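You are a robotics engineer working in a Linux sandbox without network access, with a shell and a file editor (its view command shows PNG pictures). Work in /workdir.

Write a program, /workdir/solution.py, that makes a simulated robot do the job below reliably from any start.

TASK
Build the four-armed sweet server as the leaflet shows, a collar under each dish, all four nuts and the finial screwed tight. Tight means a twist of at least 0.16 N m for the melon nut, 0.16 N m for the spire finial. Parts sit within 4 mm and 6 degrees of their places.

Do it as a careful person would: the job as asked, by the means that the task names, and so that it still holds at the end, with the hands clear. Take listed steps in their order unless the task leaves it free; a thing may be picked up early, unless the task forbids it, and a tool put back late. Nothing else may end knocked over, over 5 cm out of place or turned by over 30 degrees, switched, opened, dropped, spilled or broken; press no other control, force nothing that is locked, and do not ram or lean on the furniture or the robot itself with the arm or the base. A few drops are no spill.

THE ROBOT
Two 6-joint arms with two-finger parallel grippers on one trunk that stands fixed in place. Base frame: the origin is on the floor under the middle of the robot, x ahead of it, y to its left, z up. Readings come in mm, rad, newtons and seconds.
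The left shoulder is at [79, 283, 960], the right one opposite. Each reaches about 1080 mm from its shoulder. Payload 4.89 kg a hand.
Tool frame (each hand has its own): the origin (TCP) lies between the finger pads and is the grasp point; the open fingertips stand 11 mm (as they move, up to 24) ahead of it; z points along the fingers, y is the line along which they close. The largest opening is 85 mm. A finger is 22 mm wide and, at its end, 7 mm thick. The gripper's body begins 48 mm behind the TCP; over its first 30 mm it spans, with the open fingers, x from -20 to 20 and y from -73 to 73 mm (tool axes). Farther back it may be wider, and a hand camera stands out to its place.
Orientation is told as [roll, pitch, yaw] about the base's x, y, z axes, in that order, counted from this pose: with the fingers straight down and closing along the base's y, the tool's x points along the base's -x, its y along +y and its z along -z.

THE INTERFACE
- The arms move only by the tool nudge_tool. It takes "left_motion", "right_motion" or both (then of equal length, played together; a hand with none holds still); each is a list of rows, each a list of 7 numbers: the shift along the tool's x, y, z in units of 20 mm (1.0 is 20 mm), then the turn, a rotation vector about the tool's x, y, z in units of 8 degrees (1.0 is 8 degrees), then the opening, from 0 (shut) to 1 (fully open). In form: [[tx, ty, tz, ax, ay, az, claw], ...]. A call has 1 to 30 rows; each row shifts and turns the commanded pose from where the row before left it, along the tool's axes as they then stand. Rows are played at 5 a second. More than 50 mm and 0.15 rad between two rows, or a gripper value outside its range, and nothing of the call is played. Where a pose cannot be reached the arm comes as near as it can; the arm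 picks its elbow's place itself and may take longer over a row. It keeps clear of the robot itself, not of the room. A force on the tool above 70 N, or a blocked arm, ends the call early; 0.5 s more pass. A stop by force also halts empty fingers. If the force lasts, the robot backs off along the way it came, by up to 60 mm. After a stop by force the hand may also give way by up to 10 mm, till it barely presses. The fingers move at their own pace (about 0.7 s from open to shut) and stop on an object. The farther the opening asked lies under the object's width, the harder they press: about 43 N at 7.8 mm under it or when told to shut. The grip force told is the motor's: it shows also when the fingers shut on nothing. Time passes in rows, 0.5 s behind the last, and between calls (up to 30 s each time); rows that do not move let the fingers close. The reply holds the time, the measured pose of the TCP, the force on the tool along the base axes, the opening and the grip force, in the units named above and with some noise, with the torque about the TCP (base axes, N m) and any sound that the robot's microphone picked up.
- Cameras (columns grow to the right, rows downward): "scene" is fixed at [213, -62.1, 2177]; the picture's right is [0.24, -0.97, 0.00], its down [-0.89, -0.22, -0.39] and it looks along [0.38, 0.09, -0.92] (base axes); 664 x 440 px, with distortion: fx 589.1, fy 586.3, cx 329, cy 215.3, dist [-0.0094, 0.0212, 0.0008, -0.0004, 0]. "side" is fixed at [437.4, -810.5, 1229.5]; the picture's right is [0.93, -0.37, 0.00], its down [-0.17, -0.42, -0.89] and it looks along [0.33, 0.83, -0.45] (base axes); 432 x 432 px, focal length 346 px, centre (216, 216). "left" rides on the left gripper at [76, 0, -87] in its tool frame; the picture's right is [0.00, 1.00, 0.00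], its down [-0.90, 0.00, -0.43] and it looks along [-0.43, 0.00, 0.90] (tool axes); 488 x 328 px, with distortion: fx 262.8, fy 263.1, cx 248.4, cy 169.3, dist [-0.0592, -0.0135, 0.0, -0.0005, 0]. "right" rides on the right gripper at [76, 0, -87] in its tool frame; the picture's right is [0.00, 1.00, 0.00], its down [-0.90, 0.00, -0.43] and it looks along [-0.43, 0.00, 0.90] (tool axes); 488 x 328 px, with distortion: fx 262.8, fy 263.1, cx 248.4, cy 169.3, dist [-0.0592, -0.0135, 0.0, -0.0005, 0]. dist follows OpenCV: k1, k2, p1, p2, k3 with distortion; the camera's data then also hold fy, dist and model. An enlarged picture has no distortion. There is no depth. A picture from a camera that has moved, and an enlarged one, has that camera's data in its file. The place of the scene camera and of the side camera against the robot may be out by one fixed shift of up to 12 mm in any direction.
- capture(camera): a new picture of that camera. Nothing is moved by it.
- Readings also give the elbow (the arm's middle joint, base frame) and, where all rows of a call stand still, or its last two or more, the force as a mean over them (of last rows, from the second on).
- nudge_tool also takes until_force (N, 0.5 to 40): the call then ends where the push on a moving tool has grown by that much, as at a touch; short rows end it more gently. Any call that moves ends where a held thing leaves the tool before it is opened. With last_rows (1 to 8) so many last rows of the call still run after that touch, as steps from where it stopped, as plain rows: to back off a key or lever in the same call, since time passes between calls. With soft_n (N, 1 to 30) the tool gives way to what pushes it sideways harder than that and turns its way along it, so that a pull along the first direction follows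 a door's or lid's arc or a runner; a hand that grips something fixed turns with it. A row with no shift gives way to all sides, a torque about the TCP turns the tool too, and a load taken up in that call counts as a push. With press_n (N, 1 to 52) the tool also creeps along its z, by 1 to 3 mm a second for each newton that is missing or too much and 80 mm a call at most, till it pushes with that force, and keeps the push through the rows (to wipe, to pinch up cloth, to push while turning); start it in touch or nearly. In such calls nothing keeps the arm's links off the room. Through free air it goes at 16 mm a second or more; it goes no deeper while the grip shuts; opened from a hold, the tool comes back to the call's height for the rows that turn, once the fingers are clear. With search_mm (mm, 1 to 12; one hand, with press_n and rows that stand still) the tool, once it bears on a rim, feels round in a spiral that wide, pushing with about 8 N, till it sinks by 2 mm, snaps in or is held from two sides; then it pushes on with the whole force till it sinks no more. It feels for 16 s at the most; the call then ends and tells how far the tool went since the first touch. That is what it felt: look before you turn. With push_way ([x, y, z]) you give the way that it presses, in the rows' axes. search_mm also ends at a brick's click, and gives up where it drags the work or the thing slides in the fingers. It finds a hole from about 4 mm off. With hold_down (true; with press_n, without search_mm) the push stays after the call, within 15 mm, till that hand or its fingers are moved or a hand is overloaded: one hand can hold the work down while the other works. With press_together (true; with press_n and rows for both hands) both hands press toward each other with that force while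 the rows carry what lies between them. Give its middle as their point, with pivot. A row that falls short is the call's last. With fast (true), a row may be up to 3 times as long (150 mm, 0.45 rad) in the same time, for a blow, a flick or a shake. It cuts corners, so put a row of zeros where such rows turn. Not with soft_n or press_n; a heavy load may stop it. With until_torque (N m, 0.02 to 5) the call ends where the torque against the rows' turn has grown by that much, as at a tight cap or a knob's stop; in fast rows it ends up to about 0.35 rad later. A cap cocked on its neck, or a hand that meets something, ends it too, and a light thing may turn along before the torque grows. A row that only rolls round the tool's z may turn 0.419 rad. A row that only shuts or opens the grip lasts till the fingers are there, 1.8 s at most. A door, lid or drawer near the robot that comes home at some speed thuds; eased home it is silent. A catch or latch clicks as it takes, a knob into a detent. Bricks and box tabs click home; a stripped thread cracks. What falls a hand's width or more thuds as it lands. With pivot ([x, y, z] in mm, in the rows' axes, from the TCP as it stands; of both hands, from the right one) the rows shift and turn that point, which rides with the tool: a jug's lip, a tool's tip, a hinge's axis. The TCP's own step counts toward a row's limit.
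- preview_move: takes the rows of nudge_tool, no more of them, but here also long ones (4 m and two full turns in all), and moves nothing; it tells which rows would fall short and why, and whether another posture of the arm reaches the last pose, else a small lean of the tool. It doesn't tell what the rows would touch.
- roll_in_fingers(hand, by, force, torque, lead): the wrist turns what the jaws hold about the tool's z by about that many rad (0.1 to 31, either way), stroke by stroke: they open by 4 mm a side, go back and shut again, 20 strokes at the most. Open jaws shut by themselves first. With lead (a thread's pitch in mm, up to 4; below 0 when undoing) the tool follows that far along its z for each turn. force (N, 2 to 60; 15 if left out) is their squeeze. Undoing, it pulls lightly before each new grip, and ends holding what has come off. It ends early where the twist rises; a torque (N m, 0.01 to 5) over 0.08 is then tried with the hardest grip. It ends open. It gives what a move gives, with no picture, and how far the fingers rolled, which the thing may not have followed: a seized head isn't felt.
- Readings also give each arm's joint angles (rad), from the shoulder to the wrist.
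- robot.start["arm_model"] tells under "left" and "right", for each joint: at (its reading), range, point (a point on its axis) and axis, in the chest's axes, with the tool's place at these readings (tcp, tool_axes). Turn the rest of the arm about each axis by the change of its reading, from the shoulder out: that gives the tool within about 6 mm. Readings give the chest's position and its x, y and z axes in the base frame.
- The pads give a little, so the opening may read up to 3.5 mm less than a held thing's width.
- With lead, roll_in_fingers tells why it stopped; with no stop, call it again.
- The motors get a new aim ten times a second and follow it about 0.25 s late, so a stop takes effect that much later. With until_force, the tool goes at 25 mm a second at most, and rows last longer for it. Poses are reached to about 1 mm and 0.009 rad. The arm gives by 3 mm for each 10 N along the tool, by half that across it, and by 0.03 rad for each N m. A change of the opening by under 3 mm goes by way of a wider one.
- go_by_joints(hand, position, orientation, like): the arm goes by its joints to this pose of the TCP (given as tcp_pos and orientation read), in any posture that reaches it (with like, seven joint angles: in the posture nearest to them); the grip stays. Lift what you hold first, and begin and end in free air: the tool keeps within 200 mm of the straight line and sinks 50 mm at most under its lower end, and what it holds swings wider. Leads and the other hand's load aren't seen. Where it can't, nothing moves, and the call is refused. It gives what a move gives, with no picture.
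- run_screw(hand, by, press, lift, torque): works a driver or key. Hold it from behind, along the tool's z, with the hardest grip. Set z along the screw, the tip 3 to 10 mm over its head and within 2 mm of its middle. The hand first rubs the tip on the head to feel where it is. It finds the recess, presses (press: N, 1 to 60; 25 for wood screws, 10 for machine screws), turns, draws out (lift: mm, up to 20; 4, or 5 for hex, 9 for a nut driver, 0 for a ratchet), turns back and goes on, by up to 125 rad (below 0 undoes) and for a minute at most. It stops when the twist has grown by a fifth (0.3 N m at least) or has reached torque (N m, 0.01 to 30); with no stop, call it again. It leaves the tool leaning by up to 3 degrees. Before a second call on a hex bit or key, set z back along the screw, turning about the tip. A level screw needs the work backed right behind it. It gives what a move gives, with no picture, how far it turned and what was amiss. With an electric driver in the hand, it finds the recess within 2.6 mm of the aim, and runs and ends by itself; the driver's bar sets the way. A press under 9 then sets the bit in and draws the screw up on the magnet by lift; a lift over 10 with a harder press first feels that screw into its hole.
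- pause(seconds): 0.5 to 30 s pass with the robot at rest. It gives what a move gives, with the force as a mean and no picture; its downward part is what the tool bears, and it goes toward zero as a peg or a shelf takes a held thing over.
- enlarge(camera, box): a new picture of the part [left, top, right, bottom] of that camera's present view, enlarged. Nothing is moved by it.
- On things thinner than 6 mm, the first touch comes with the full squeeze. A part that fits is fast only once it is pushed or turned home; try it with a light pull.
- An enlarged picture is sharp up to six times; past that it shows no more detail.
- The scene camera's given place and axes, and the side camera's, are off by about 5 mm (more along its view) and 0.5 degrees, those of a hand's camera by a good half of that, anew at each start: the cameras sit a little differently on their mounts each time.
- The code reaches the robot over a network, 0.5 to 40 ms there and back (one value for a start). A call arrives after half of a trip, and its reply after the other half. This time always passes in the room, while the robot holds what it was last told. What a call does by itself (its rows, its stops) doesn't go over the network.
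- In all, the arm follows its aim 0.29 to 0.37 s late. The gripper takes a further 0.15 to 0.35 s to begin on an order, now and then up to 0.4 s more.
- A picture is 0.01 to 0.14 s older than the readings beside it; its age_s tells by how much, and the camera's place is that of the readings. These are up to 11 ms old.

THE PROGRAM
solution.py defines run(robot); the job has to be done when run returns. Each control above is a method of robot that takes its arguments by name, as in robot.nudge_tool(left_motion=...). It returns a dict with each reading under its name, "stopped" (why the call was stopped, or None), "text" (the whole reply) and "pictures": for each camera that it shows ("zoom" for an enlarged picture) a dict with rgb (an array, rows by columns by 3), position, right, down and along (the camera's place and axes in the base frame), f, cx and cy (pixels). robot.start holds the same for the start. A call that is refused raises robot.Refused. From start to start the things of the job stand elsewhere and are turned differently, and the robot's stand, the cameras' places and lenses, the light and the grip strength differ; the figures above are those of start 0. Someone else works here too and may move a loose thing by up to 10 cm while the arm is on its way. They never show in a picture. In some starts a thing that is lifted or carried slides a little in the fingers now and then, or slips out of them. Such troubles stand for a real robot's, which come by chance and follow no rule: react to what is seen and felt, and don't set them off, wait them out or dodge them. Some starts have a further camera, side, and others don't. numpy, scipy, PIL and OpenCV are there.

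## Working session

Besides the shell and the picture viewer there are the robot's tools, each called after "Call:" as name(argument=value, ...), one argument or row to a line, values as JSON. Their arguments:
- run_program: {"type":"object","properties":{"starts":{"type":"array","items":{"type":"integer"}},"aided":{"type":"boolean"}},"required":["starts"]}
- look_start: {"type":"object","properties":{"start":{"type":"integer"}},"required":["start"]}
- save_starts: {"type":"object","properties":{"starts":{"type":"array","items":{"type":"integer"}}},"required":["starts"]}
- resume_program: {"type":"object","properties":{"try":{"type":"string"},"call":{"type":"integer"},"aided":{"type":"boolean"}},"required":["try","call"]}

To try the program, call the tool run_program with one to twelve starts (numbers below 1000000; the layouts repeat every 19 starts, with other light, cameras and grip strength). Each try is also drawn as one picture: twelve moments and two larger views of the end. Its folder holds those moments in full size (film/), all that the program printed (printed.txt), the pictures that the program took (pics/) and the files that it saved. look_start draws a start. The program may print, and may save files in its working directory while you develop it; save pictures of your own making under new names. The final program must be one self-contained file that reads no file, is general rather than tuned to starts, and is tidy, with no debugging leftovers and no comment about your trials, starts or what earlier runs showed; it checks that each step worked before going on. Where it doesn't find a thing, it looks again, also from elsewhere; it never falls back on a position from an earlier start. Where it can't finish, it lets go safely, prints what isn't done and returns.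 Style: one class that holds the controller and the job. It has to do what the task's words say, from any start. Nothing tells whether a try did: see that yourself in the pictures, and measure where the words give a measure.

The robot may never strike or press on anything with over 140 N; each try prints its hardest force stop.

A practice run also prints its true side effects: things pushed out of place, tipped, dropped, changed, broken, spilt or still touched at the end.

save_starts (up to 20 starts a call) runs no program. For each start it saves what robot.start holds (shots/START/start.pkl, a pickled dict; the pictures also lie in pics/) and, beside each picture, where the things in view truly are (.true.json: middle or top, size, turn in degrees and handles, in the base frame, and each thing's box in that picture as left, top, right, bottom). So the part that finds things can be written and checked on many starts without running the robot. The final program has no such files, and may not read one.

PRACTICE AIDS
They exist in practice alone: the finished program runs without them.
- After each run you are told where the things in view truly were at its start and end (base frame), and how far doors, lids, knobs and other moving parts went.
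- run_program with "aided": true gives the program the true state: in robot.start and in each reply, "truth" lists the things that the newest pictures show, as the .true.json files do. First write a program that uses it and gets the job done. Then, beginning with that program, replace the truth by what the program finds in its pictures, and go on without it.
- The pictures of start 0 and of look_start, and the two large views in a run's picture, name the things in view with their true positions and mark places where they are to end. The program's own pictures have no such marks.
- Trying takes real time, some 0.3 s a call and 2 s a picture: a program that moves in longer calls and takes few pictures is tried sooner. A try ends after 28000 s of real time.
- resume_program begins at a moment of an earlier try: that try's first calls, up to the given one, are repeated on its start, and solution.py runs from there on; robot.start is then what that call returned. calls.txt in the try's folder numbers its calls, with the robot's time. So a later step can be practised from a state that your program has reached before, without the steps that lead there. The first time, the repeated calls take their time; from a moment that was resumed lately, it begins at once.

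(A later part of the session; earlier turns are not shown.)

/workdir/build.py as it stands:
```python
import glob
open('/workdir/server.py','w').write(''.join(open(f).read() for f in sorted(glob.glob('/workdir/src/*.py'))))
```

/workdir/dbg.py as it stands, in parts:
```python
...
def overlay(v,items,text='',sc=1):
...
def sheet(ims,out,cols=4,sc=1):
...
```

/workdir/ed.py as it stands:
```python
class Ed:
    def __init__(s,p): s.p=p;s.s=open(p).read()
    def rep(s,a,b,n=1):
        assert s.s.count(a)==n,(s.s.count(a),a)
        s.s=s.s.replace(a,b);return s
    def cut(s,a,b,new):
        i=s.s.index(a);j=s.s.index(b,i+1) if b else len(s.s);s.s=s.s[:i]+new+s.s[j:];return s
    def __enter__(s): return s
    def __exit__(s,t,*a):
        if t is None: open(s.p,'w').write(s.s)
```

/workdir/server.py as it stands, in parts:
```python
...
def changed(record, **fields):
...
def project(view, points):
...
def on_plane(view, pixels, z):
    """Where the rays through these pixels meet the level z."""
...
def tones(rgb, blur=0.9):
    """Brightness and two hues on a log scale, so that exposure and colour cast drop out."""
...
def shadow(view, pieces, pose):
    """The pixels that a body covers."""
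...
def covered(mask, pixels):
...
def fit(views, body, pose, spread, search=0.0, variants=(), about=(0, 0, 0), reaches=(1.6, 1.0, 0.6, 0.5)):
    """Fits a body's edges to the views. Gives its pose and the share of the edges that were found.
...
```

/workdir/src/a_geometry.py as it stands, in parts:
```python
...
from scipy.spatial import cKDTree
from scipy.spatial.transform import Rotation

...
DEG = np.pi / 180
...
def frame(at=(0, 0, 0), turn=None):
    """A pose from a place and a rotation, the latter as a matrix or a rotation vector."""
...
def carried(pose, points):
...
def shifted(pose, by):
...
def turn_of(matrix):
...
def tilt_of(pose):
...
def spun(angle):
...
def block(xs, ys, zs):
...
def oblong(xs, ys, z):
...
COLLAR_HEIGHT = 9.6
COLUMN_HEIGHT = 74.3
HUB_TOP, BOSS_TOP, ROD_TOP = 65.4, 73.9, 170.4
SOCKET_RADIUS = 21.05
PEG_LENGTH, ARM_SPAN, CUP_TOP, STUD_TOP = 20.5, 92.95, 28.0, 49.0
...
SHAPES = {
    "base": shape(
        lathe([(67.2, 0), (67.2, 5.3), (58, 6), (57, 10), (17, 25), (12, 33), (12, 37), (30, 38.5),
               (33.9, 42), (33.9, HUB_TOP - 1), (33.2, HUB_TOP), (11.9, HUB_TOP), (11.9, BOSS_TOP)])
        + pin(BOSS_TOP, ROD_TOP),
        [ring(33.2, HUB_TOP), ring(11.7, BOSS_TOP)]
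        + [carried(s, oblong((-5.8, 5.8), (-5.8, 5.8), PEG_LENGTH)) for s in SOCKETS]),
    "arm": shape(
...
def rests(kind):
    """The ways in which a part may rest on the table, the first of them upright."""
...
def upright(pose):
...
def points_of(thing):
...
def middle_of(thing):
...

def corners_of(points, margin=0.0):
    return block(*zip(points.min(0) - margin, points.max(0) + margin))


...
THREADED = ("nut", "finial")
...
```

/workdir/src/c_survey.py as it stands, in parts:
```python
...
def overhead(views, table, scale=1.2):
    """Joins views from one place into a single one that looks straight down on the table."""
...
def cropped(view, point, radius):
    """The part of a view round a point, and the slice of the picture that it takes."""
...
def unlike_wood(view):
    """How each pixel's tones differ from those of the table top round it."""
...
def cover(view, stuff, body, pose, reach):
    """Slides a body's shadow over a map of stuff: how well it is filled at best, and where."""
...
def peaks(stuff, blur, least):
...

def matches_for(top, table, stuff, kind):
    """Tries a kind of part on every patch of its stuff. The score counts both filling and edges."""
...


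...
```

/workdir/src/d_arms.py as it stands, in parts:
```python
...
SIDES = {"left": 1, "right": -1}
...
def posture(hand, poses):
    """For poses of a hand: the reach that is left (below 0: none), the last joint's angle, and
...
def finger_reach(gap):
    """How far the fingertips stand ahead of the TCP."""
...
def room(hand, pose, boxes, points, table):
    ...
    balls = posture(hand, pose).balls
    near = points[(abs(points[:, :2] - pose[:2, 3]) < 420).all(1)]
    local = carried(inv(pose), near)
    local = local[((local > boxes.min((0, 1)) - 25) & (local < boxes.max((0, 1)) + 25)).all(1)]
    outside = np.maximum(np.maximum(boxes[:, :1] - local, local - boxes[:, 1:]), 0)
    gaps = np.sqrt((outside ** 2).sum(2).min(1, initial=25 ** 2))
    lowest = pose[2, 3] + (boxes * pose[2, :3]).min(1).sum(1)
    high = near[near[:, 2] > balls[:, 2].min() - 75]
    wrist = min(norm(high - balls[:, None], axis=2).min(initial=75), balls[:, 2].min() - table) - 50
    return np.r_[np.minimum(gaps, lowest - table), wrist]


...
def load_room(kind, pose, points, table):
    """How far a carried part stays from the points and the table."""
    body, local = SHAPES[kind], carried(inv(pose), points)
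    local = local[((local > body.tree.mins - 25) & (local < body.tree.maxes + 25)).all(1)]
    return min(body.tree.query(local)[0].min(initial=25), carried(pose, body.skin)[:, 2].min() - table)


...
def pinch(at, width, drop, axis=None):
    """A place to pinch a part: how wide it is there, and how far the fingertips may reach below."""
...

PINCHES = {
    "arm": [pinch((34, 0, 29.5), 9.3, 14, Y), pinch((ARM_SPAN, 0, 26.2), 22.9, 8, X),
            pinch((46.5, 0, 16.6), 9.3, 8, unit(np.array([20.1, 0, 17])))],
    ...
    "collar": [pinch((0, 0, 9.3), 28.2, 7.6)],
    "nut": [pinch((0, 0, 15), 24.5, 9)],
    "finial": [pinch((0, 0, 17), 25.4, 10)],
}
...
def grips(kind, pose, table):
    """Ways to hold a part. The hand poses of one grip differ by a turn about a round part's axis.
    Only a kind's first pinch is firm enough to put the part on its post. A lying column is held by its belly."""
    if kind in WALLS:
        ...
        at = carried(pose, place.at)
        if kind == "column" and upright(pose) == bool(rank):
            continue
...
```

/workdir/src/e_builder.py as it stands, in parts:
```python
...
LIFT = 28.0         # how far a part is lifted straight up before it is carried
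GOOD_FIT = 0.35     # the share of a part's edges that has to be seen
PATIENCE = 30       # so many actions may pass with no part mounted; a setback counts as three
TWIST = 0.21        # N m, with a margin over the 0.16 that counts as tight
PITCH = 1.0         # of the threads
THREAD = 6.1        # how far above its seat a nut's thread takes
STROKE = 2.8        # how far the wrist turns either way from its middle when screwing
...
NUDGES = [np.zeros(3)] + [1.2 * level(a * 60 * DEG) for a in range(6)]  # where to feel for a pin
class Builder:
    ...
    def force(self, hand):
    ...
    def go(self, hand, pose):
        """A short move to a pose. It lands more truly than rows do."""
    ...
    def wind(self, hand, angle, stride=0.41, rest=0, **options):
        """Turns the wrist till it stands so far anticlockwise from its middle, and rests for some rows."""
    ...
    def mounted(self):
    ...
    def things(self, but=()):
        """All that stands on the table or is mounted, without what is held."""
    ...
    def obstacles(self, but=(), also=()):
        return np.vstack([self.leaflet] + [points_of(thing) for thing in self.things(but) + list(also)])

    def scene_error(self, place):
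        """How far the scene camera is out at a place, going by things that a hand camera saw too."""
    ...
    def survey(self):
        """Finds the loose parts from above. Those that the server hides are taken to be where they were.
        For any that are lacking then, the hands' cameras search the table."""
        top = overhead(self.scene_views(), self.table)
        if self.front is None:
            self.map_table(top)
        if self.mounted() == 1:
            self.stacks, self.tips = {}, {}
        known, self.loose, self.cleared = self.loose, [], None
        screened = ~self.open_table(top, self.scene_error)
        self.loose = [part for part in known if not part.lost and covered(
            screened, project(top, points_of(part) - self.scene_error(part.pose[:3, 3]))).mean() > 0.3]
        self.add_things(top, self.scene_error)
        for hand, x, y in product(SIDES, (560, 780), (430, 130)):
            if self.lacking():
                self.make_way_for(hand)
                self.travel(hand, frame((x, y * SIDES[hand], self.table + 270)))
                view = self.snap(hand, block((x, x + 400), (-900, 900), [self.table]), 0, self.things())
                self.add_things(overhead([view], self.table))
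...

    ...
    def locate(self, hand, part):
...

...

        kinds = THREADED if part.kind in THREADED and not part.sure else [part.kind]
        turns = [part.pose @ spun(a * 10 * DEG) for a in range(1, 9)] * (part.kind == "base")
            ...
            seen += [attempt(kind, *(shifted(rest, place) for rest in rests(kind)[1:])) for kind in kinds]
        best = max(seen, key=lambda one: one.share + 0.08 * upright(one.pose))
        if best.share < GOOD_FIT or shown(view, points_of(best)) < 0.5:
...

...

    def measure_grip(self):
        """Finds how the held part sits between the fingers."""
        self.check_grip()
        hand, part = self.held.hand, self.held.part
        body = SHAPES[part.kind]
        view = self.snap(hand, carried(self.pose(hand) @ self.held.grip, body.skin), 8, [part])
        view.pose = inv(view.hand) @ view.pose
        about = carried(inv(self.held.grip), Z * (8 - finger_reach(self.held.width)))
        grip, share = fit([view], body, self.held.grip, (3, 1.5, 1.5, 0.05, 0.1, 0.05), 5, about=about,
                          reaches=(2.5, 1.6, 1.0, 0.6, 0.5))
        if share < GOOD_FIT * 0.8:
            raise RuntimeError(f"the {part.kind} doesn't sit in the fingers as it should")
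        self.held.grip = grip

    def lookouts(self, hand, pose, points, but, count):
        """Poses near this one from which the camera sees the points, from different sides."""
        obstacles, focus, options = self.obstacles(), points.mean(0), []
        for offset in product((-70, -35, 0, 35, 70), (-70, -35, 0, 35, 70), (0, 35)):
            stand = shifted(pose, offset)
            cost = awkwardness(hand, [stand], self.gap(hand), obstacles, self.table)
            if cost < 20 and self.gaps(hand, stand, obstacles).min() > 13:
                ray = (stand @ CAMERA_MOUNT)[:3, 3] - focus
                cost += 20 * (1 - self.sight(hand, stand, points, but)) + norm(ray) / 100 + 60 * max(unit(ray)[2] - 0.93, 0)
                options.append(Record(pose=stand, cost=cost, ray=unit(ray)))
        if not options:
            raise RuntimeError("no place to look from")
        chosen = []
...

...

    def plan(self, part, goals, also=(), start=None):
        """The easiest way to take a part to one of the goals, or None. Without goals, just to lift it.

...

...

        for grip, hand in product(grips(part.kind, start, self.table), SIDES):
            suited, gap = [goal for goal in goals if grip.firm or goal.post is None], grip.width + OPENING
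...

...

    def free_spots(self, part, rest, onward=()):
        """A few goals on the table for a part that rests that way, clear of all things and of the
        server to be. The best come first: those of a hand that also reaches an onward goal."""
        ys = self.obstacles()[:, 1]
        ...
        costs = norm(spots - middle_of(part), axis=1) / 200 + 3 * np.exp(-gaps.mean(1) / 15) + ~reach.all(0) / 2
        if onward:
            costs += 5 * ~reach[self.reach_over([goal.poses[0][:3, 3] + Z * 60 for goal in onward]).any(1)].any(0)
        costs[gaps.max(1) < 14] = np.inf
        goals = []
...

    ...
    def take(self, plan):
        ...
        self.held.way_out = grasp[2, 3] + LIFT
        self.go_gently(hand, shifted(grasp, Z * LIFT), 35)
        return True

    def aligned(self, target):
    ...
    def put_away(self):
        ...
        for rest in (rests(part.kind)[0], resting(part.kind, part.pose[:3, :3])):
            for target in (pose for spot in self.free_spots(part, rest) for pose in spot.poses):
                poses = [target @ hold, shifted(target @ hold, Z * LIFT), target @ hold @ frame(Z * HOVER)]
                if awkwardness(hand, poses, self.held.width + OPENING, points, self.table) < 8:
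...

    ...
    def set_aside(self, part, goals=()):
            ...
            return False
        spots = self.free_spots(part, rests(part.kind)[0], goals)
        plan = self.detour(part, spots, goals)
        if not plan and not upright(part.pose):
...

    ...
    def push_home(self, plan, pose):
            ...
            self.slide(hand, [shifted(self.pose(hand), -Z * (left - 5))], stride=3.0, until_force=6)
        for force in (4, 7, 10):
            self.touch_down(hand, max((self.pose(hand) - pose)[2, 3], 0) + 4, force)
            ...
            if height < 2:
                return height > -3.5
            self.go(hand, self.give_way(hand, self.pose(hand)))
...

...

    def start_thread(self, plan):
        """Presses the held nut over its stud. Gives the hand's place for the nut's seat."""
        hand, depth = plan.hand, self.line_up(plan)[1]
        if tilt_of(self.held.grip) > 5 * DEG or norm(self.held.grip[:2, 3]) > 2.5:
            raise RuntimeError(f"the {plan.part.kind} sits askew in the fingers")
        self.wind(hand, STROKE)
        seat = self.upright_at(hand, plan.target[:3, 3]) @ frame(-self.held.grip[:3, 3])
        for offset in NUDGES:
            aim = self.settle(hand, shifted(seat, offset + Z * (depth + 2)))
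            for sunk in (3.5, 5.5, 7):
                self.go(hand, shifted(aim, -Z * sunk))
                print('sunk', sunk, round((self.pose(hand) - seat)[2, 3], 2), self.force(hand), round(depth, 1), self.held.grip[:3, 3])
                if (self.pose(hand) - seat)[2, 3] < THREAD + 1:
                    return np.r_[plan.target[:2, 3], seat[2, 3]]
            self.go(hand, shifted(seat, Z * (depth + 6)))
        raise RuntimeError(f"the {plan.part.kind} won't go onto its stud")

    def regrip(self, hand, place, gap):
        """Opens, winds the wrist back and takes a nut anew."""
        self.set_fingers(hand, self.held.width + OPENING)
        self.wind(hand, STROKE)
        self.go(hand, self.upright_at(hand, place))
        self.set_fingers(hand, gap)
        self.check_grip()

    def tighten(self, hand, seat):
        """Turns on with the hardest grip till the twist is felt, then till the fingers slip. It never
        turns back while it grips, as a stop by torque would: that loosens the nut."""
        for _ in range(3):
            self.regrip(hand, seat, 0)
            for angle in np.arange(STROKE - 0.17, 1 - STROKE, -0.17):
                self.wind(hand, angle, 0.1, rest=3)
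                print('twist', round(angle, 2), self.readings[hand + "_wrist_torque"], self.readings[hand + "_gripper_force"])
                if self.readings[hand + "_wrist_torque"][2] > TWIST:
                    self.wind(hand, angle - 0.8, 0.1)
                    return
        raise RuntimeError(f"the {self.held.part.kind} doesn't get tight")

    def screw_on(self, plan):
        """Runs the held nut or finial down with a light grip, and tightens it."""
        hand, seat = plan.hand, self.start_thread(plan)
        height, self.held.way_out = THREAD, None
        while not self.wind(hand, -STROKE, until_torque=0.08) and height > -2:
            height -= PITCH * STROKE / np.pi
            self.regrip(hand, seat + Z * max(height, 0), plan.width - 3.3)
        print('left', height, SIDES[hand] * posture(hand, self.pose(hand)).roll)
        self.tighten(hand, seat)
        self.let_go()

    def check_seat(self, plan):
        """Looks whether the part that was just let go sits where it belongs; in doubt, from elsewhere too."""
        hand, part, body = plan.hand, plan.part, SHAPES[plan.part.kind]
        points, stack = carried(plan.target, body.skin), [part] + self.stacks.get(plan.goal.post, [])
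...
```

```bash
cd /workdir/runs/036_start47; awk '/large dish on 4/,0' log.txt | grep -v "^  #" | cut -c1-110 | head -40; python ../../mont.py /workdir/pics/m.jpg 4 0.7 fit168a.jpg fit169a.jpg fit170a.jpg fit171a.jpg fit172a.jpg fit173a.jpg fit174a.jpg fit175a.jpg; cat ../../dbg.py
```

```text
** large dish on 4 right #1459 wall 3136
== act call 1459 t 2014 wall 3136
  fit168 #1462 attempt nut 0.59 d [-0.37 -7.41 -0.07] w [-0. -0.  0.]
  fit169 #1462 attempt finial 0.48 d [-2.15 -6.45 -0.09] w [ 0. -0. -0.]
  fit170 #1462 attempt nut 0.67 d [ 0.1  -5.9   0.96] w [-0.8  0.3 10.7]
  fit171 #1462 attempt finial 0.70 d [  0.43 -13.81   0.37] w [-3.1 -0.3  9.1]
== act call 1462 t 2018 wall 3143
act>mount>
!! Setback: no finial can be brought to the server
== act call 1481 t 2054 wall 3400
  fit172 #1484 attempt nut 0.64 d [ 1.97 -8.01 -0.04] w [ 0. -0. -0.]
  fit173 #1484 attempt finial 0.46 d [ 0.4  -9.43 -0.02] w [ 0. -0. -0.]
  fit174 #1484 attempt nut 0.71 d [ 2.32 -6.55  0.53] w [ 0.7 -0.  11.8]
  fit175 #1484 attempt finial 0.76 d [  2.84 -14.13  -0.44] w [-1.4  0.2 10.1]
== act call 1484 t 2063 wall 3410
act>mount>
!! Setback: no finial can be brought to the server
== act call 1503 t 2097 wall 3612
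  fit176 #1506 attempt nut 0.57 d [ 1.94 -7.03 -0.02] w [0. 0. 0.]
  fit177 #1506 attempt finial 0.51 d [ 0.27 -6.47 -0.04] w [-0.  0.  0.]
  fit178 #1506 attempt nut 0.81 d [ 2.51 -6.99  1.27] w [-1.8 -0.2  9. ]
  fit179 #1506 attempt finial 0.93 d [  2.79 -14.76   0.64] w [ 0.8 -0.3 11.2]
== act call 1506 t 2108 wall 3622
act>mount>
!! Setback: no finial can be brought to the server
== act call 1525 t 2143 wall 3816
  fit180 #1528 attempt nut 0.71 d [ 1.72 -8.39 -0.03] w [ 0.  0. -0.]
  fit181 #1528 attempt finial 0.53 d [  0.6  -10.54  -0.  ] w [-0. -0.  0.]
  fit182 #1528 attempt nut 0.68 d [ 1.78 -6.42  0.96] w [-0.3 -0.2  8. ]
  fit183 #1528 attempt finial 0.93 d [  2.06 -14.53   0.22] w [-0.2  0.1 11.4]
== act call 1528 t 2152 wall 3826
act>mount>
!! Setback: no finial can be brought to the server
== act call 1547 t 2187 wall 4019
  fit184 #1550 attempt nut 0.67 d [ 1.87 -6.34  0.02] w [ 0. -0.  0.]
  fit185 #1550 attempt finial 0.44 d [ 1.07 -5.21 -0.  ] w [-0. -0. -0.]
  fit186 #1550 attempt nut 0.71 d [ 1.91 -6.42  1.05] w [-0.8 -0.3  9.3]
  fit187 #1550 attempt finial 0.93 d [  2.24 -14.2    0.77] w [ 0.7  0.4 11.2]
== act call 1550 t 2198 wall 4031
act>mount>
import pickle,json,glob
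from server import *
from PIL import Image
np.set_printoptions(precision=2,suppress=True,linewidth=200)
def mkview(z,d=np.zeros(6)):
    R=Rotation.from_matrix(np.array([z['right'],z['down'],z['along']]).T).as_matrix()
    return Record(pose=frame(z['position'],R)@frame(d[:3],d[3:]),f=z['f'],centre=np.array([z['cx'],z['cy']]),rgb=z['rgb'],tones=tones(z['rgb']),hidden=np.zeros(z['rgb'].shape[:2],np.uint8))
def overlay(v,items,text='',sc=1):
    im=cv2.resize(np.ascontiguousarray(v.rgb),None,fx=sc,fy=sc,interpolation=cv2.INTER_CUBIC)
    for k,(body,pose) in enumerate(items):
        for u in project(v,carried(pose,outline(v,body,pose)[0])):
            cv2.circle(im,tuple(int(round(c*16)) for c in (u+.5)*sc-.5),12,[(255,0,255),(0,255,255),(0,0,255)][k%3],-1,cv2.LINE_AA,4)
    cv2.putText(im,text,(3,14),0,.45,(0,255,0))
    return im
def sheet(ims,out,cols=4,sc=1):
    h=max(i.shape[0] for i in ims);w=max(i.shape[1] for i in ims)
    o=np.zeros((h*((len(ims)+cols-1)//cols),w*cols,3),np.uint8)
    for k,i in enumerate(ims): o[k//cols*h:k//cols*h+i.shape[0],k%cols*w:k%cols*w+i.shape[1]]=i
    if sc!=1: o=cv2.resize(o,None,fx=sc,fy=sc,interpolation=cv2.INTER_AREA)
    Image.fromarray(o).save(out)
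```

View /workdir/pics/m.jpg

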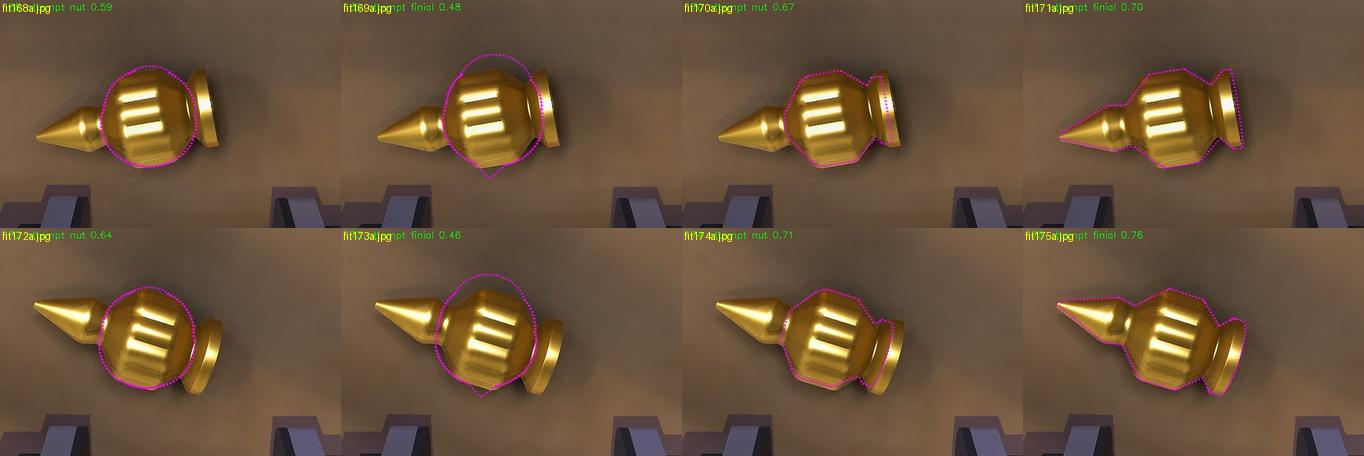

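```bash
cd /workdir/runs; for s in 23 44 47; do grep -v "^!! twist" 036_start$s/log.txt | grep -B2 -A1 "wind<screw_on" | grep -A2 -B1 "^!! sunk" | cut -c1-110 | grep -v "^--" | awk '/sunk/{s=$3" h"$4; next} /start_thread/{split($0,a,/[\[\]]/); p=a[2]; f=a[4]; next} /wind</{split($0,a,/[\[\]]/); print s, "|", p, "F", f, "->", a[2], "F", a[4]}'; done; grep -h "^!! twist\|^!! left" 036_start44/log.txt 036_start47/log.txt | cut -c4-60 | awk '/left/{printf "\n%s %.1f %.1f: ",$1,$2,$3;next}{printf "%s ",$5}'; echo; grep -h "twist" 034_start0/log.txt | head -40 | cut -c1-100
```

```text
5.5 h6.43 | 600.4  45.9 860.7 F -2.1 -0.4  3.4 -> 600.8  45.3 859.9 F -0.2  0.   0.1
5.5 h6.84 | 705.9 -79.8 861.3 F 1.2 1.8 1.2 -> 706.  -79.8 860.  F -1.2  0.6  0.4
3.5 h7.0 | 725.4 152.4 862.2 F -1.  -0.4 -0.7 -> 725.4 151.7 861.1 F  0.1 -2.1 -2.6
5.5 h6.52 | 832.1  27.9 860.7 F  1.7 -0.8  3.2 -> 831.7  27.5 860.1 F  0.8 -0.2 -0.6
5.5 h7.02 | 715.9  36.1 939.3 F  1.  -0.9  0.  -> 716.3  36.1 938.5 F  1.8 -1.7 -1.9
5.5 h6.65 | 816.6 158.1 861.6 F  1.8 -0.2  2.2 -> 816.7 157.8 860.7 F  0.2  0.  -0.4
5.5 h6.57 | 613.1  46.  861.5 F  0.2 -0.3  2.3 -> 612.8  46.2 859.9 F  2.5  1.9 -1.1
5.5 h6.41 | 769.4  -0.7 861.6 F 0.2 0.1 2.4 -> 769.   -0.9 861.1 F -0.1 -2.3  2.6
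5.5 h6.24 | 659.2 203.6 861.8 F -0.5  1.4  1.6 -> 659.7 203.8 861.4 F  0.3 -0.2  0.8
7 h6.76 | 715.1 101.6 940.7 F -2.3  1.8 -0.6 -> 715.  101.6 940.  F -1.9  2.  -2.1
5.5 h7.07 |  571.4 -129.6  861.1 F -2.  -1.7  4.6 ->  571.3 -129.4  859.8 F  0.2 -0.7  0.1
5.5 h6.87 |  735.3 -143.4  861.5 F -0.1 -0.1  2.  ->  735.2 -143.1  860.3 F  0.9 -2.6  2.8
5.5 h6.74 | 584.3  33.5 861.  F -1.1  0.3  1.4 -> 584.1  32.9 860.4 F  3.5 -1.4  0.9
5.5 h6.2 | 749.1  21.5 860.7 F 0.2 0.1 0.8 -> 749.1  20.7 860.1 F -1.8 -2.2 -1.8

left 0.8 -1.7: 0.08] 0.14] 0.29] 
left 0.8 -1.6: 0.21] 0.26] 
left 0.8 -1.7: 0.08] 0.1] 0.14] 0.3] 
left 0.8 -1.8: 0.09] 0.21] 0.27] 
left 0.8 -1.5: 0.1] 0.18] 0.27] 
left 0.8 -1.9: 0.16] 0.24] 
left 0.8 -1.6: 0.13] 0.22] 
left 0.8 -1.7: 0.17] 0.24] 
left 0.8 -1.8: 0.06] 0.1] 0.21] 0.25] 
  #700 roll l t1008 w228 [714.7 -98.2 854.4] F[-0.6  0.4  0.5] g37.4 run<<module> the twist at the w
  #702 roll l t1021 w262 [714.6 -98.8 854.8] F[0.4 0.5 0.2] g38.0 run<<module> the twist at the wris
```

```bash
cd /workdir && cp -r src /tmp/src_036 && python - <<'E'
from ed import Ed
with Ed('src/a_geometry.py') as e:
    e.rep("COLUMN_HEIGHT = 74.3","COLUMN_HEIGHT = 74.7")
    e.rep("65.4, 73.9, 170.4","65.4, 74.3, 170.4")
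    e.rep("SOCKET_RADIUS = 21.05","SOCKET_RADIUS = 21.7")
    e.rep("oblong((-5.8, 5.8), (-5.8, 5.8), PEG_LENGTH)","oblong((-6.45, 5.15), (-5.8, 5.8), PEG_LENGTH)")
    e.rep('''def corners_of(points, margin=0.0):
    return block(*zip(points.min(0) - margin, points.max(0) + margin))
''','''def around(points, others, margin):
    """Those of the points, which are sorted by y, that are in a box round the others."""
    low, high = others.min(0) - margin, others.max(0) + margin
    points = points[slice(*np.searchsorted(points[:, 1], (low[1], high[1])))]
    return points[(points[:, 2] > low[2]) & (points[:, 0] > low[0]) & (points[:, 0] < high[0])]
''')
with Ed('src/d_arms.py') as e:
    e.rep('''    near = points[(abs(points[:, :2] - pose[:2, 3]) < 420).all(1)]
    local = carried(inv(pose), near)
    local = local[((local > boxes.min((0, 1)) - 25) & (local < boxes.max((0, 1)) + 25)).all(1)]
    outside = np.maximum(np.maximum(boxes[:, :1] - local, local - boxes[:, 1:]), 0)
    gaps = np.sqrt((outside ** 2).sum(2).min(1, initial=25 ** 2))
    lowest = pose[2, 3] + (boxes * pose[2, :3]).min(1).sum(1)
    high = near[near[:, 2] > balls[:, 2].min() - 75]
    wrist = min(norm(high - balls[:, None], axis=2).min(initial=75), balls[:, 2].min() - table) - 50
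    return np.r_[np.minimum(gaps, lowest - table), wrist]
''','''    middles, halves = boxes.mean(1), np.ptp(boxes, axis=1) / 2
    places, extents = carried(pose, middles), halves @ abs(pose[:3, :3].T)
    local = carried(inv(pose), around(points, np.r_[places - extents, places + extents], 25)).T
    squares = sum(np.maximum(abs(local[k] - middles[:, k, None]) - halves[:, k, None], 0) ** 2 for k in range(3))
    gaps = np.minimum(np.sqrt(squares.min(1, initial=25 ** 2)), (places - extents)[:, 2] - table)
    wrist = min(cdist(around(points, balls, 75), balls).min(initial=75), balls[:, 2].min() - table) - 50
    return np.r_[gaps, wrist]
''')
    e.rep('''    body, local = SHAPES[kind], carried(inv(pose), points)
    local = local[((local > body.tree.mins - 25) & (local < body.tree.maxes + 25)).all(1)]
    return min(body.tree.query(local)[0].min(initial=25), carried(pose, body.skin)[:, 2].min() - table)
''','''    body, own = SHAPES[kind], carried(pose, SHAPES[kind].skin)
    distances = body.tree.query(carried(inv(pose), around(points, own, 25)), distance_upper_bound=25)[0]
    return min(distances.min(initial=25), own[:, 2].min() - table)
''')
    e.rep('''PINCHES = {
''','''# Of a turned part's two pinches, the first is for when it stands and the second for when it lies.
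PINCHES = {
''')
    e.rep('"nut": [pinch((0, 0, 15), 24.5, 9)],','"nut": [pinch((0, 0, 15), 24.5, 9), pinch((0, 0, 15), 24.5, 11)],')
    e.rep('"finial": [pinch((0, 0, 17), 25.4, 10)],','"finial": [pinch((0, 0, 17), 25.4, 10), pinch((0, 0, 17), 25.4, 11.5)],')
    e.rep(" Only a kind's first pinch is firm enough to put the part on its post. A lying column is held by its belly."," Only a kind's first pinch is firm enough to put the part on its post.")
    e.rep('''        if kind == "column" and upright(pose) == bool(rank):''','''        if kind != "arm" and upright(pose) == bool(rank):''')
with Ed('src/a_geometry.py') as e:
    e.rep("from scipy.spatial.transform","from scipy.spatial.distance import cdist\nfrom scipy.spatial.transform")
with Ed('src/c_survey.py') as e:
    e.cut("def matches_for(",None,'''def stuff_maps(top):
    """For each kind of thing, how much each pixel of an overhead view looks like its material."""
    light, red, yellow = cv2.split(unlike_wood(top))
    glare = np.clip((light - 0.45) / 0.25, 0, 1)
    brass = np.maximum(np.clip((yellow - 0.1) / 0.25, 0, 1), glare)
    steel = np.maximum(np.clip((-red - 0.03) / 0.12, 0, 1) * (yellow < 0.35), glare)
    return {kind: steel if body.hollow else brass for kind, body in SHAPES.items()} | {
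        "rack": np.clip((light - 0.1) / 0.2, 0, 1)}


def radius_of(body):
    return norm(np.ptp(body.skin, axis=0)[:2]) / 2


def match_at(top, stuff, kind, pose, search=0.0):
    """Fits a part to an overhead view from near its pose. The score counts both filling and edges."""
    body = SHAPES[kind]
    spread = (5, 5, 0.1, 0.01, 0.01, 0.1) if kind == "arm" or not upright(pose) else (5, 5, 0.1, 0, 0, 0)
    pose, share = fit([cropped(top, pose[:3, 3], 2 * radius_of(body) + 60)[0]], body, pose, spread, search,
                      reaches=(4, 3, 2, 1.5))
    filled = cover(top, stuff, body, pose, 1)[0]
    return Record(kind=kind, pose=pose, score=share + (0.3 + filled / 2 if body.hollow else filled))


def matches_for(top, table, stuff, kind):
    """Tries a kind of part on every patch of its stuff."""
    body, poses, size = SHAPES[kind], rests(kind)[:1 if kind in THREADED else None], radius_of(SHAPES[kind])
    for seed in on_plane(top, peaks(stuff, 20 if size > 60 else 10, 0.12), table):
        tries = [cover(top, stuff, body, shifted(rest, seed), 0.8 * size) for rest in poses]
        for filled, pose in sorted(tries, key=lambda tried: -tried[0])[:4]:
            if filled > (0.05 if body.hollow else 0.3):
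                yield match_at(top, stuff, kind, pose, size * body.hollow)


def find_things(top, table, free, counts):
    """The best matches for so many things of each kind in the free pixels of an overhead view."""
    stuffs, free, wanted, found = stuff_maps(top), free.astype(np.uint8), dict(counts), []
    for group in (["base"], ["large dish", "small dish"], ["column"], ["arm"], ["rack"],
                  ["collar", "finial", "nut"]):
        matches = [match for kind in group if wanted.get(kind)
                   for match in matches_for(top, table, stuffs[kind] * free, kind)]
        for match in sorted(matches, key=lambda match: -match.score):
            taken = shadow(top, SHAPES[match.kind].pieces, match.pose)
            if wanted[match.kind] and match.score > 0.95 and free[taken > 0].mean() > 0.7:
                found.append(match)
                wanted[match.kind] -= 1
                free &= 1 - cv2.dilate(taken, np.ones((5, 5)))
    return found
''')
with Ed('src/e_builder.py') as e:
    e.rep("GOOD_FIT = 0.35 ","GOOD_FIT = 0.52 ")
    e.rep('''        return np.vstack([self.leaflet] + [points_of(thing) for thing in self.things(but) + list(also)])
''','''        """Points over all things, sorted by y."""
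        points = np.vstack([self.leaflet] + [points_of(thing) for thing in self.things(but) + list(also)])
        return points[points[:, 1].argsort()]
''')
    e.cut('''        """Finds the loose parts from above.''','''        self.add_things(top, self.scene_error)''','''        """Finds the loose parts from above. Those that the server hides are taken to be where they were.
        For any that are lacking then, the hands' cameras search the table."""
        top = overhead(self.scene_views(), self.table)
        if self.front is None:
            self.map_table(top)
        known, self.loose, self.cleared = self.loose, [], None
        stuffs, screened = stuff_maps(top), ~self.open_table(top, self.scene_error)

        def still_there(part):
            seen = changed(part, pose=shifted(part.pose, -self.scene_error(part.pose[:3, 3])))
            return (covered(screened, project(top, points_of(seen))).mean() > 0.3
                    or match_at(top, stuffs[part.kind], part.kind, seen.pose, 7).score > 1.25)

        self.loose = [part for part in known if not part.lost and still_there(part)]
        if self.mounted() == 1:
            self.stacks, self.tips = {}, {}
''')
    e.cut('''        kinds = THREADED if part.kind in THREADED and not part.sure''','''        best = max(seen''','''        if part.kind in THREADED:
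            place = np.r_[middle_of(part)[:2], self.table]
            seen = [attempt(kind, *(shifted(rest, place) for rest in group))
                    for kind in ([part.kind] if part.sure else THREADED) for group in (rests(kind)[:1], rests(kind)[1:])]
        else:
            turns = [part.pose @ spun(a * 10 * DEG) for a in range(1, 9)] * (part.kind == "base")
            seen = [attempt(part.kind, part.pose, *turns)]
''')
    e.cut('''    def measure_grip(self):''','''    def lookouts(''','''    def measure_grip(self):
        """Finds how the held part sits between the fingers. It may have slid, or swung about the pinch."""
        self.check_grip()
        held, body = self.held, SHAPES[self.held.part.kind]
        view = self.snap(held.hand, carried(self.pose(held.hand) @ held.grip, body.skin), 8, [held.part])
        view.pose = inv(view.hand) @ view.pose
        pinch_point = Z * (8 - finger_reach(held.width))
        about, sure = carried(inv(held.grip), pinch_point), 0.55 if body.hollow else 0.78

        def attempt(angle, freedom=0.1):
            grip = frame(pinch_point, Y * angle * DEG) @ frame(-pinch_point) @ held.grip
            grip, share = fit([view], body, grip, (3, 1.5, 1.5, 0.05, freedom, 0.05), 5, about=about,
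                              reaches=(2.5, 1.6, 1.0, 0.6, 0.5))
            return Record(grip=grip, share=share, merit=share - abs(angle) / 400)

        best = attempt(0, 0.01 if held.part.kind in THREADED else 0.1)
        if best.share < sure:
            best = max([best] + [attempt(angle) for angle in range(-40, 41, 8)], key=lambda one: one.merit)
        swung = norm(turn_of(best.grip @ inv(held.grip))) > 12 * DEG
        slid = norm(carried(best.grip, about) - pinch_point) > 6.5
        if best.share > 0.7 * sure:
            held.grip = best.grip
        if best.share < 0.7 * sure or swung or slid:
            raise RuntimeError(f"the {held.part.kind} doesn't sit in the fingers as it should")

''')
    e.rep("if share < GOOD_FIT * 0.8:\n            raise RuntimeError(f\"the {part.kind} on the server","if share < GOOD_FIT:\n            raise RuntimeError(f\"the {part.kind} on the server")
    e.rep("def plan(self, part, goals, also=(), start=None):","def plan(self, part, goals, also=(), start=None, hands=SIDES):")
    e.rep("for grip, hand in product(grips(part.kind, start, self.table), SIDES):","for grip, hand in product(grips(part.kind, start, self.table), hands):")
    e.rep('''    def free_spots(self, part, rest, onward=()):
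        """A few goals on the table for a part that rests that way, clear of all things and of the
        server to be. The best come first: those of a hand that also reaches an onward goal."""''','''    def free_spots(self, part, rest, hands=SIDES):
        """A few goals on the table for a part that rests that way, clear of all things and of the
        server to be. The best come first: those that one of these hands reaches."""''')
    e.rep('''        if onward:
            costs += 5 * ~reach[self.reach_over([goal.poses[0][:3, 3] + Z * 60 for goal in onward]).any(1)].any(0)
''','''        costs += 5 * ~reach[[hand in hands for hand in SIDES]].any(0)
''')
    e.rep('''        spots = self.free_spots(part, rests(part.kind)[0], goals)
''','''        hands = [hand for hand in SIDES
                 if any(self.plan(part, [goal], start=goal.poses[0], hands=[hand]) for goal in goals)]
        spots = self.free_spots(part, rests(part.kind)[0], hands or SIDES)
''')
    e.rep("for pose in spot.poses):\n","for pose in spot.poses):\n",1)
    e.rep("for spot in self.free_spots(part, rest) for pose","for spot in self.free_spots(part, rest, [hand]) for pose")
    e.rep('''        self.go_gently(hand, shifted(grasp, Z * LIFT), 35)
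''','''        self.go_gently(hand, shifted(grasp, Z * LIFT), 35)
        self.measure_grip()
''')
    e.rep("for force in (4, 7, 10):","for force in (4, 7, 10, 12, 12):")
    e.rep("return height > -3.5","return height > -6")
    e.cut('''    def start_thread(''','''    def regrip(''','''    def start_thread(self, plan):
        """Presses the held nut over its stud and turns it till the thread has drawn it down a little.
        Gives the hand's place for the nut's seat."""
        hand, depth = plan.hand, self.line_up(plan)[1]
        if tilt_of(self.held.grip) > 5 * DEG or norm(self.held.grip[:2, 3]) > 2.5:
            raise RuntimeError(f"the {plan.part.kind} sits askew in the fingers")
        self.wind(hand, STROKE)
        seat = self.upright_at(hand, plan.target[:3, 3]) @ frame(-self.held.grip[:3, 3])
        for offset in NUDGES:
            aim = self.settle(hand, shifted(seat, offset + Z * (depth + 2)))
            for height in THREAD + np.array([1.3, -0.7, -1.5]):
                self.go(hand, shifted(aim, Z * (height - depth - 2)))
                aim = self.give_way(hand, aim)
            print('sunk', round((self.pose(hand) - seat)[2, 3], 2), self.force(hand), round(depth, 1), self.held.grip[:3, 3])
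            if (self.pose(hand) - seat)[2, 3] < THREAD + 1.8:
                cocked = self.wind(hand, -STROKE, until_torque=0.08)
                print('drawn', round((self.pose(hand) - seat)[2, 3], 2), cocked)
                if not cocked and (self.pose(hand) - seat)[2, 3] < THREAD + 0.8:
                    return np.r_[plan.target[:2, 3], seat[2, 3]]
                self.wind(hand, STROKE)
            self.go(hand, shifted(seat, Z * (depth + 6)))
        raise RuntimeError(f"the {plan.part.kind} won't go onto its stud")

''')
    e.cut('''    def tighten(''','''    def check_seat(''','''    def tighten(self, hand, seat):
        """Turns on with the hardest grip till the twist has been felt three times. It never turns back
        while it grips, as a stop by torque would: that loosens the nut."""
        for _ in range(3):
            self.regrip(hand, seat, 0)
            felt = 0
            for angle in np.arange(STROKE - 0.25, -STROKE, -0.25):
                self.wind(hand, angle, 0.1, rest=3)
                print('twist', round(angle, 2), self.readings[hand + "_wrist_torque"], self.readings[hand + "_gripper_force"])
                felt += self.readings[hand + "_wrist_torque"][2] > TWIST
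                if felt == 3:
                    return
        raise RuntimeError(f"the {self.held.part.kind} doesn't get tight")

    def screw_on(self, plan):
        """Runs the held nut or finial down with a light grip, and tightens it."""
        hand, seat, advance = plan.hand, self.start_thread(plan), PITCH * STROKE / np.pi
        self.held.way_out = None
        for height in np.arange(THREAD - advance, -2, -advance):
            self.regrip(hand, seat + Z * max(height, 0), plan.width - 3.3)
            if self.wind(hand, -STROKE, until_torque=0.08):
                break
        print('left', height, SIDES[hand] * posture(hand, self.pose(hand)).roll)
        self.tighten(hand, seat)
        self.let_go()

''')
E
grep -n "corners_of\|islice" src/*.py; python build.py; cat > /tmp/g.py <<'E'
import sys;sys.path.insert(0,'/workdir')
from dbg import *
import glob,re,time
def load(f):
    V,name,body,pose,spread,a,k,out=pickle.load(open(f,'rb'))
    for v in V: v.rgb=cv2.imdecode(v.rgb,-1);v.hidden=cv2.imdecode(v.hidden,-1);v.tones=tones(v.rgb)
    return V,name,pose,k,out
ims=[]
for s in sys.argv[1:]:
    d,n=s.split(':');V,name,pose,k,out=load(f'runs/{d}/fit{int(n):03d}.pkl');body=SHAPES[name];about=k['about'];pp=carried(pose,about)
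    def attempt(angle, freedom=0.1):
        grip = frame(pp, Y * angle * DEG) @ frame(-pp) @ pose
        grip, share = fit(V, body, grip, (3, 1.5, 1.5, 0.05, freedom, 0.05), 5, about=about,reaches=(2.5, 1.6, 1.0, 0.6, 0.5))
        return Record(grip=grip, share=share, merit=share - abs(angle) / 400)
    t=time.time();f=attempt(0,.01 if name in THREADED else .1);A=[attempt(a) for a in range(-40,41,8)];b=max([f]+A,key=lambda o:o.merit)
    print(s,name,'first %.2f'%f.share,np.degrees(turn_of(f.grip@inv(pose))).round(),' '.join('%.2f'%a.share for a in A),'best',np.degrees(turn_of(b.grip@inv(pose))).round(),carried(b.grip,about)-pp,'%.1fs'%(time.time()-t))
    ims.append(overlay(V[0],[(body,b.grip)],s))
sheet(ims,'pics/m.jpg',4,.7)
E
python /tmp/g.py 036_start47:{26,111,125,129,166,43} 036_start53:43 036_start44:{65,104,134} 036_start23:110 033_start0:27
```

```text
src/a_geometry.py:7:from itertools import groupby, islice, product, takewhile
036_start47:26 arm first 0.65 [-1. -2. -1.] 0.62 0.63 0.56 0.53 0.75 0.65 0.50 0.51 0.65 0.53 0.61 best [-1. -7. -1.] [-1.04 -0.13 -0.71] 1.4s
036_start47:111 nut first 0.94 [-1.  0.  0.] 0.90 0.84 0.88 0.83 0.96 0.96 0.97 0.94 0.97 0.69 0.60 best [-1. -9. -0.] [ 0.52 -0.08 -0.4 ] 1.1s
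036_start47:125 nut first 0.91 [-0.  0.  0.] 0.78 0.90 0.90 0.90 0.89 0.90 0.89 0.92 0.87 0.72 0.64 best [-0.  0.  0.] [-0.18 -0.07  0.38] 1.1s
036_start47:129 nut first 0.94 [-0.  0.  0.] 0.87 0.81 0.85 0.87 0.93 0.94 0.96 0.96 0.68 0.72 0.73 best [-0.  0.  0.] [-0.35  0.07  0.69] 1.1s
036_start47:166 large dish first 0.65 [-1.  1. -0.] 0.40 0.49 0.44 0.45 0.54 0.65 0.50 0.31 0.20 0.24 0.18 best [-1.  1. -0.] [ 0.57 -3.47  0.01] 1.1sTraceback (most recent call last):
  File "/tmp/g.py", line 10, in <module>
    d,n=s.split(':');V,name,pose,k,out=load(f'runs/{d}/fit{int(n):03d}.pkl');body=SHAPES[name];about=k['about'];pp=carried(pose,about)
                                                                                                     ~^^^^^^^^^
KeyError: 'about'
```

View /workdir/pics/m.jpg

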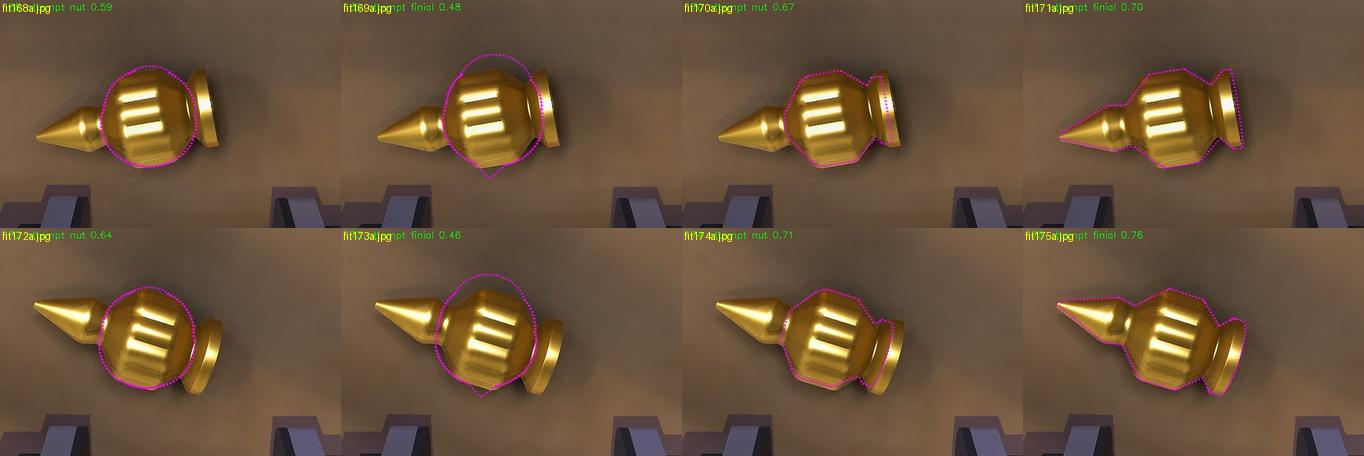

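```bash
cd /workdir && cat > /tmp/g2.py <<'E'
exec(open('/tmp/g.py').read().split('ims=[]')[0])
ims=[]
for s in sys.argv[1:]:
    d,n=s.split(':');V,name,pose,k,out=load(f'runs/{d}/fit{int(n):03d}.pkl');body=SHAPES[name];about=k['about'];pp=carried(pose,about);R=[]
    for a,dz,dx in product(range(-48,49,8),(0,-5,-10),(0,)):
        grip = frame(pp+(dx,0,dz), Y * a * DEG) @ frame(-pp) @ pose
        grip, share = fit(V, body, grip, (3, 1.5, 1.5, 0.05, .1, 0.05), 8, about=about,reaches=(2.5, 1.6, 1.0, 0.6, 0.5))
        R.append((share,a,dz,grip))
    R.sort(key=lambda r:-r[0])
    for sh,a,dz,g in R[:4]:
        print(s,'%.2f'%sh,a,dz,np.degrees(turn_of(g@inv(pose))).round(),carried(g,about)-pp);ims.append(overlay(V[0],[(body,g)],s,2)[60:660,330:660])
sheet(ims,'pics/m.jpg',4,1)
E
python /tmp/g2.py 036_start47:26 036_start44:65
```

```text
036_start47:26 0.89 16 -10 [-0. 17. -0.] [  0.56   0.34 -11.98]
036_start47:26 0.75 -8 0 [-1. -7. -1.] [-1.04 -0.13 -0.71]
036_start47:26 0.73 24 -10 [-0. 23. -0.] [ 0.61  0.5  -9.98]
036_start47:26 0.69 16 -5 [-1. 18. -1.] [-4.12  0.45 -6.61]
036_start44:65 0.95 0 0 [0. 6. 0.] [-0.32 -0.62  1.08]
036_start44:65 0.95 8 0 [0. 6. 0.] [-0.44 -0.55  1.31]
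036_start44:65 0.88 16 0 [ 0. 16.  0.] [ 0.57 -0.51 -0.17]
036_start44:65 0.88 -16 -5 [  1. -10.  -0.] [-1.5  -0.14 -4.43]
```

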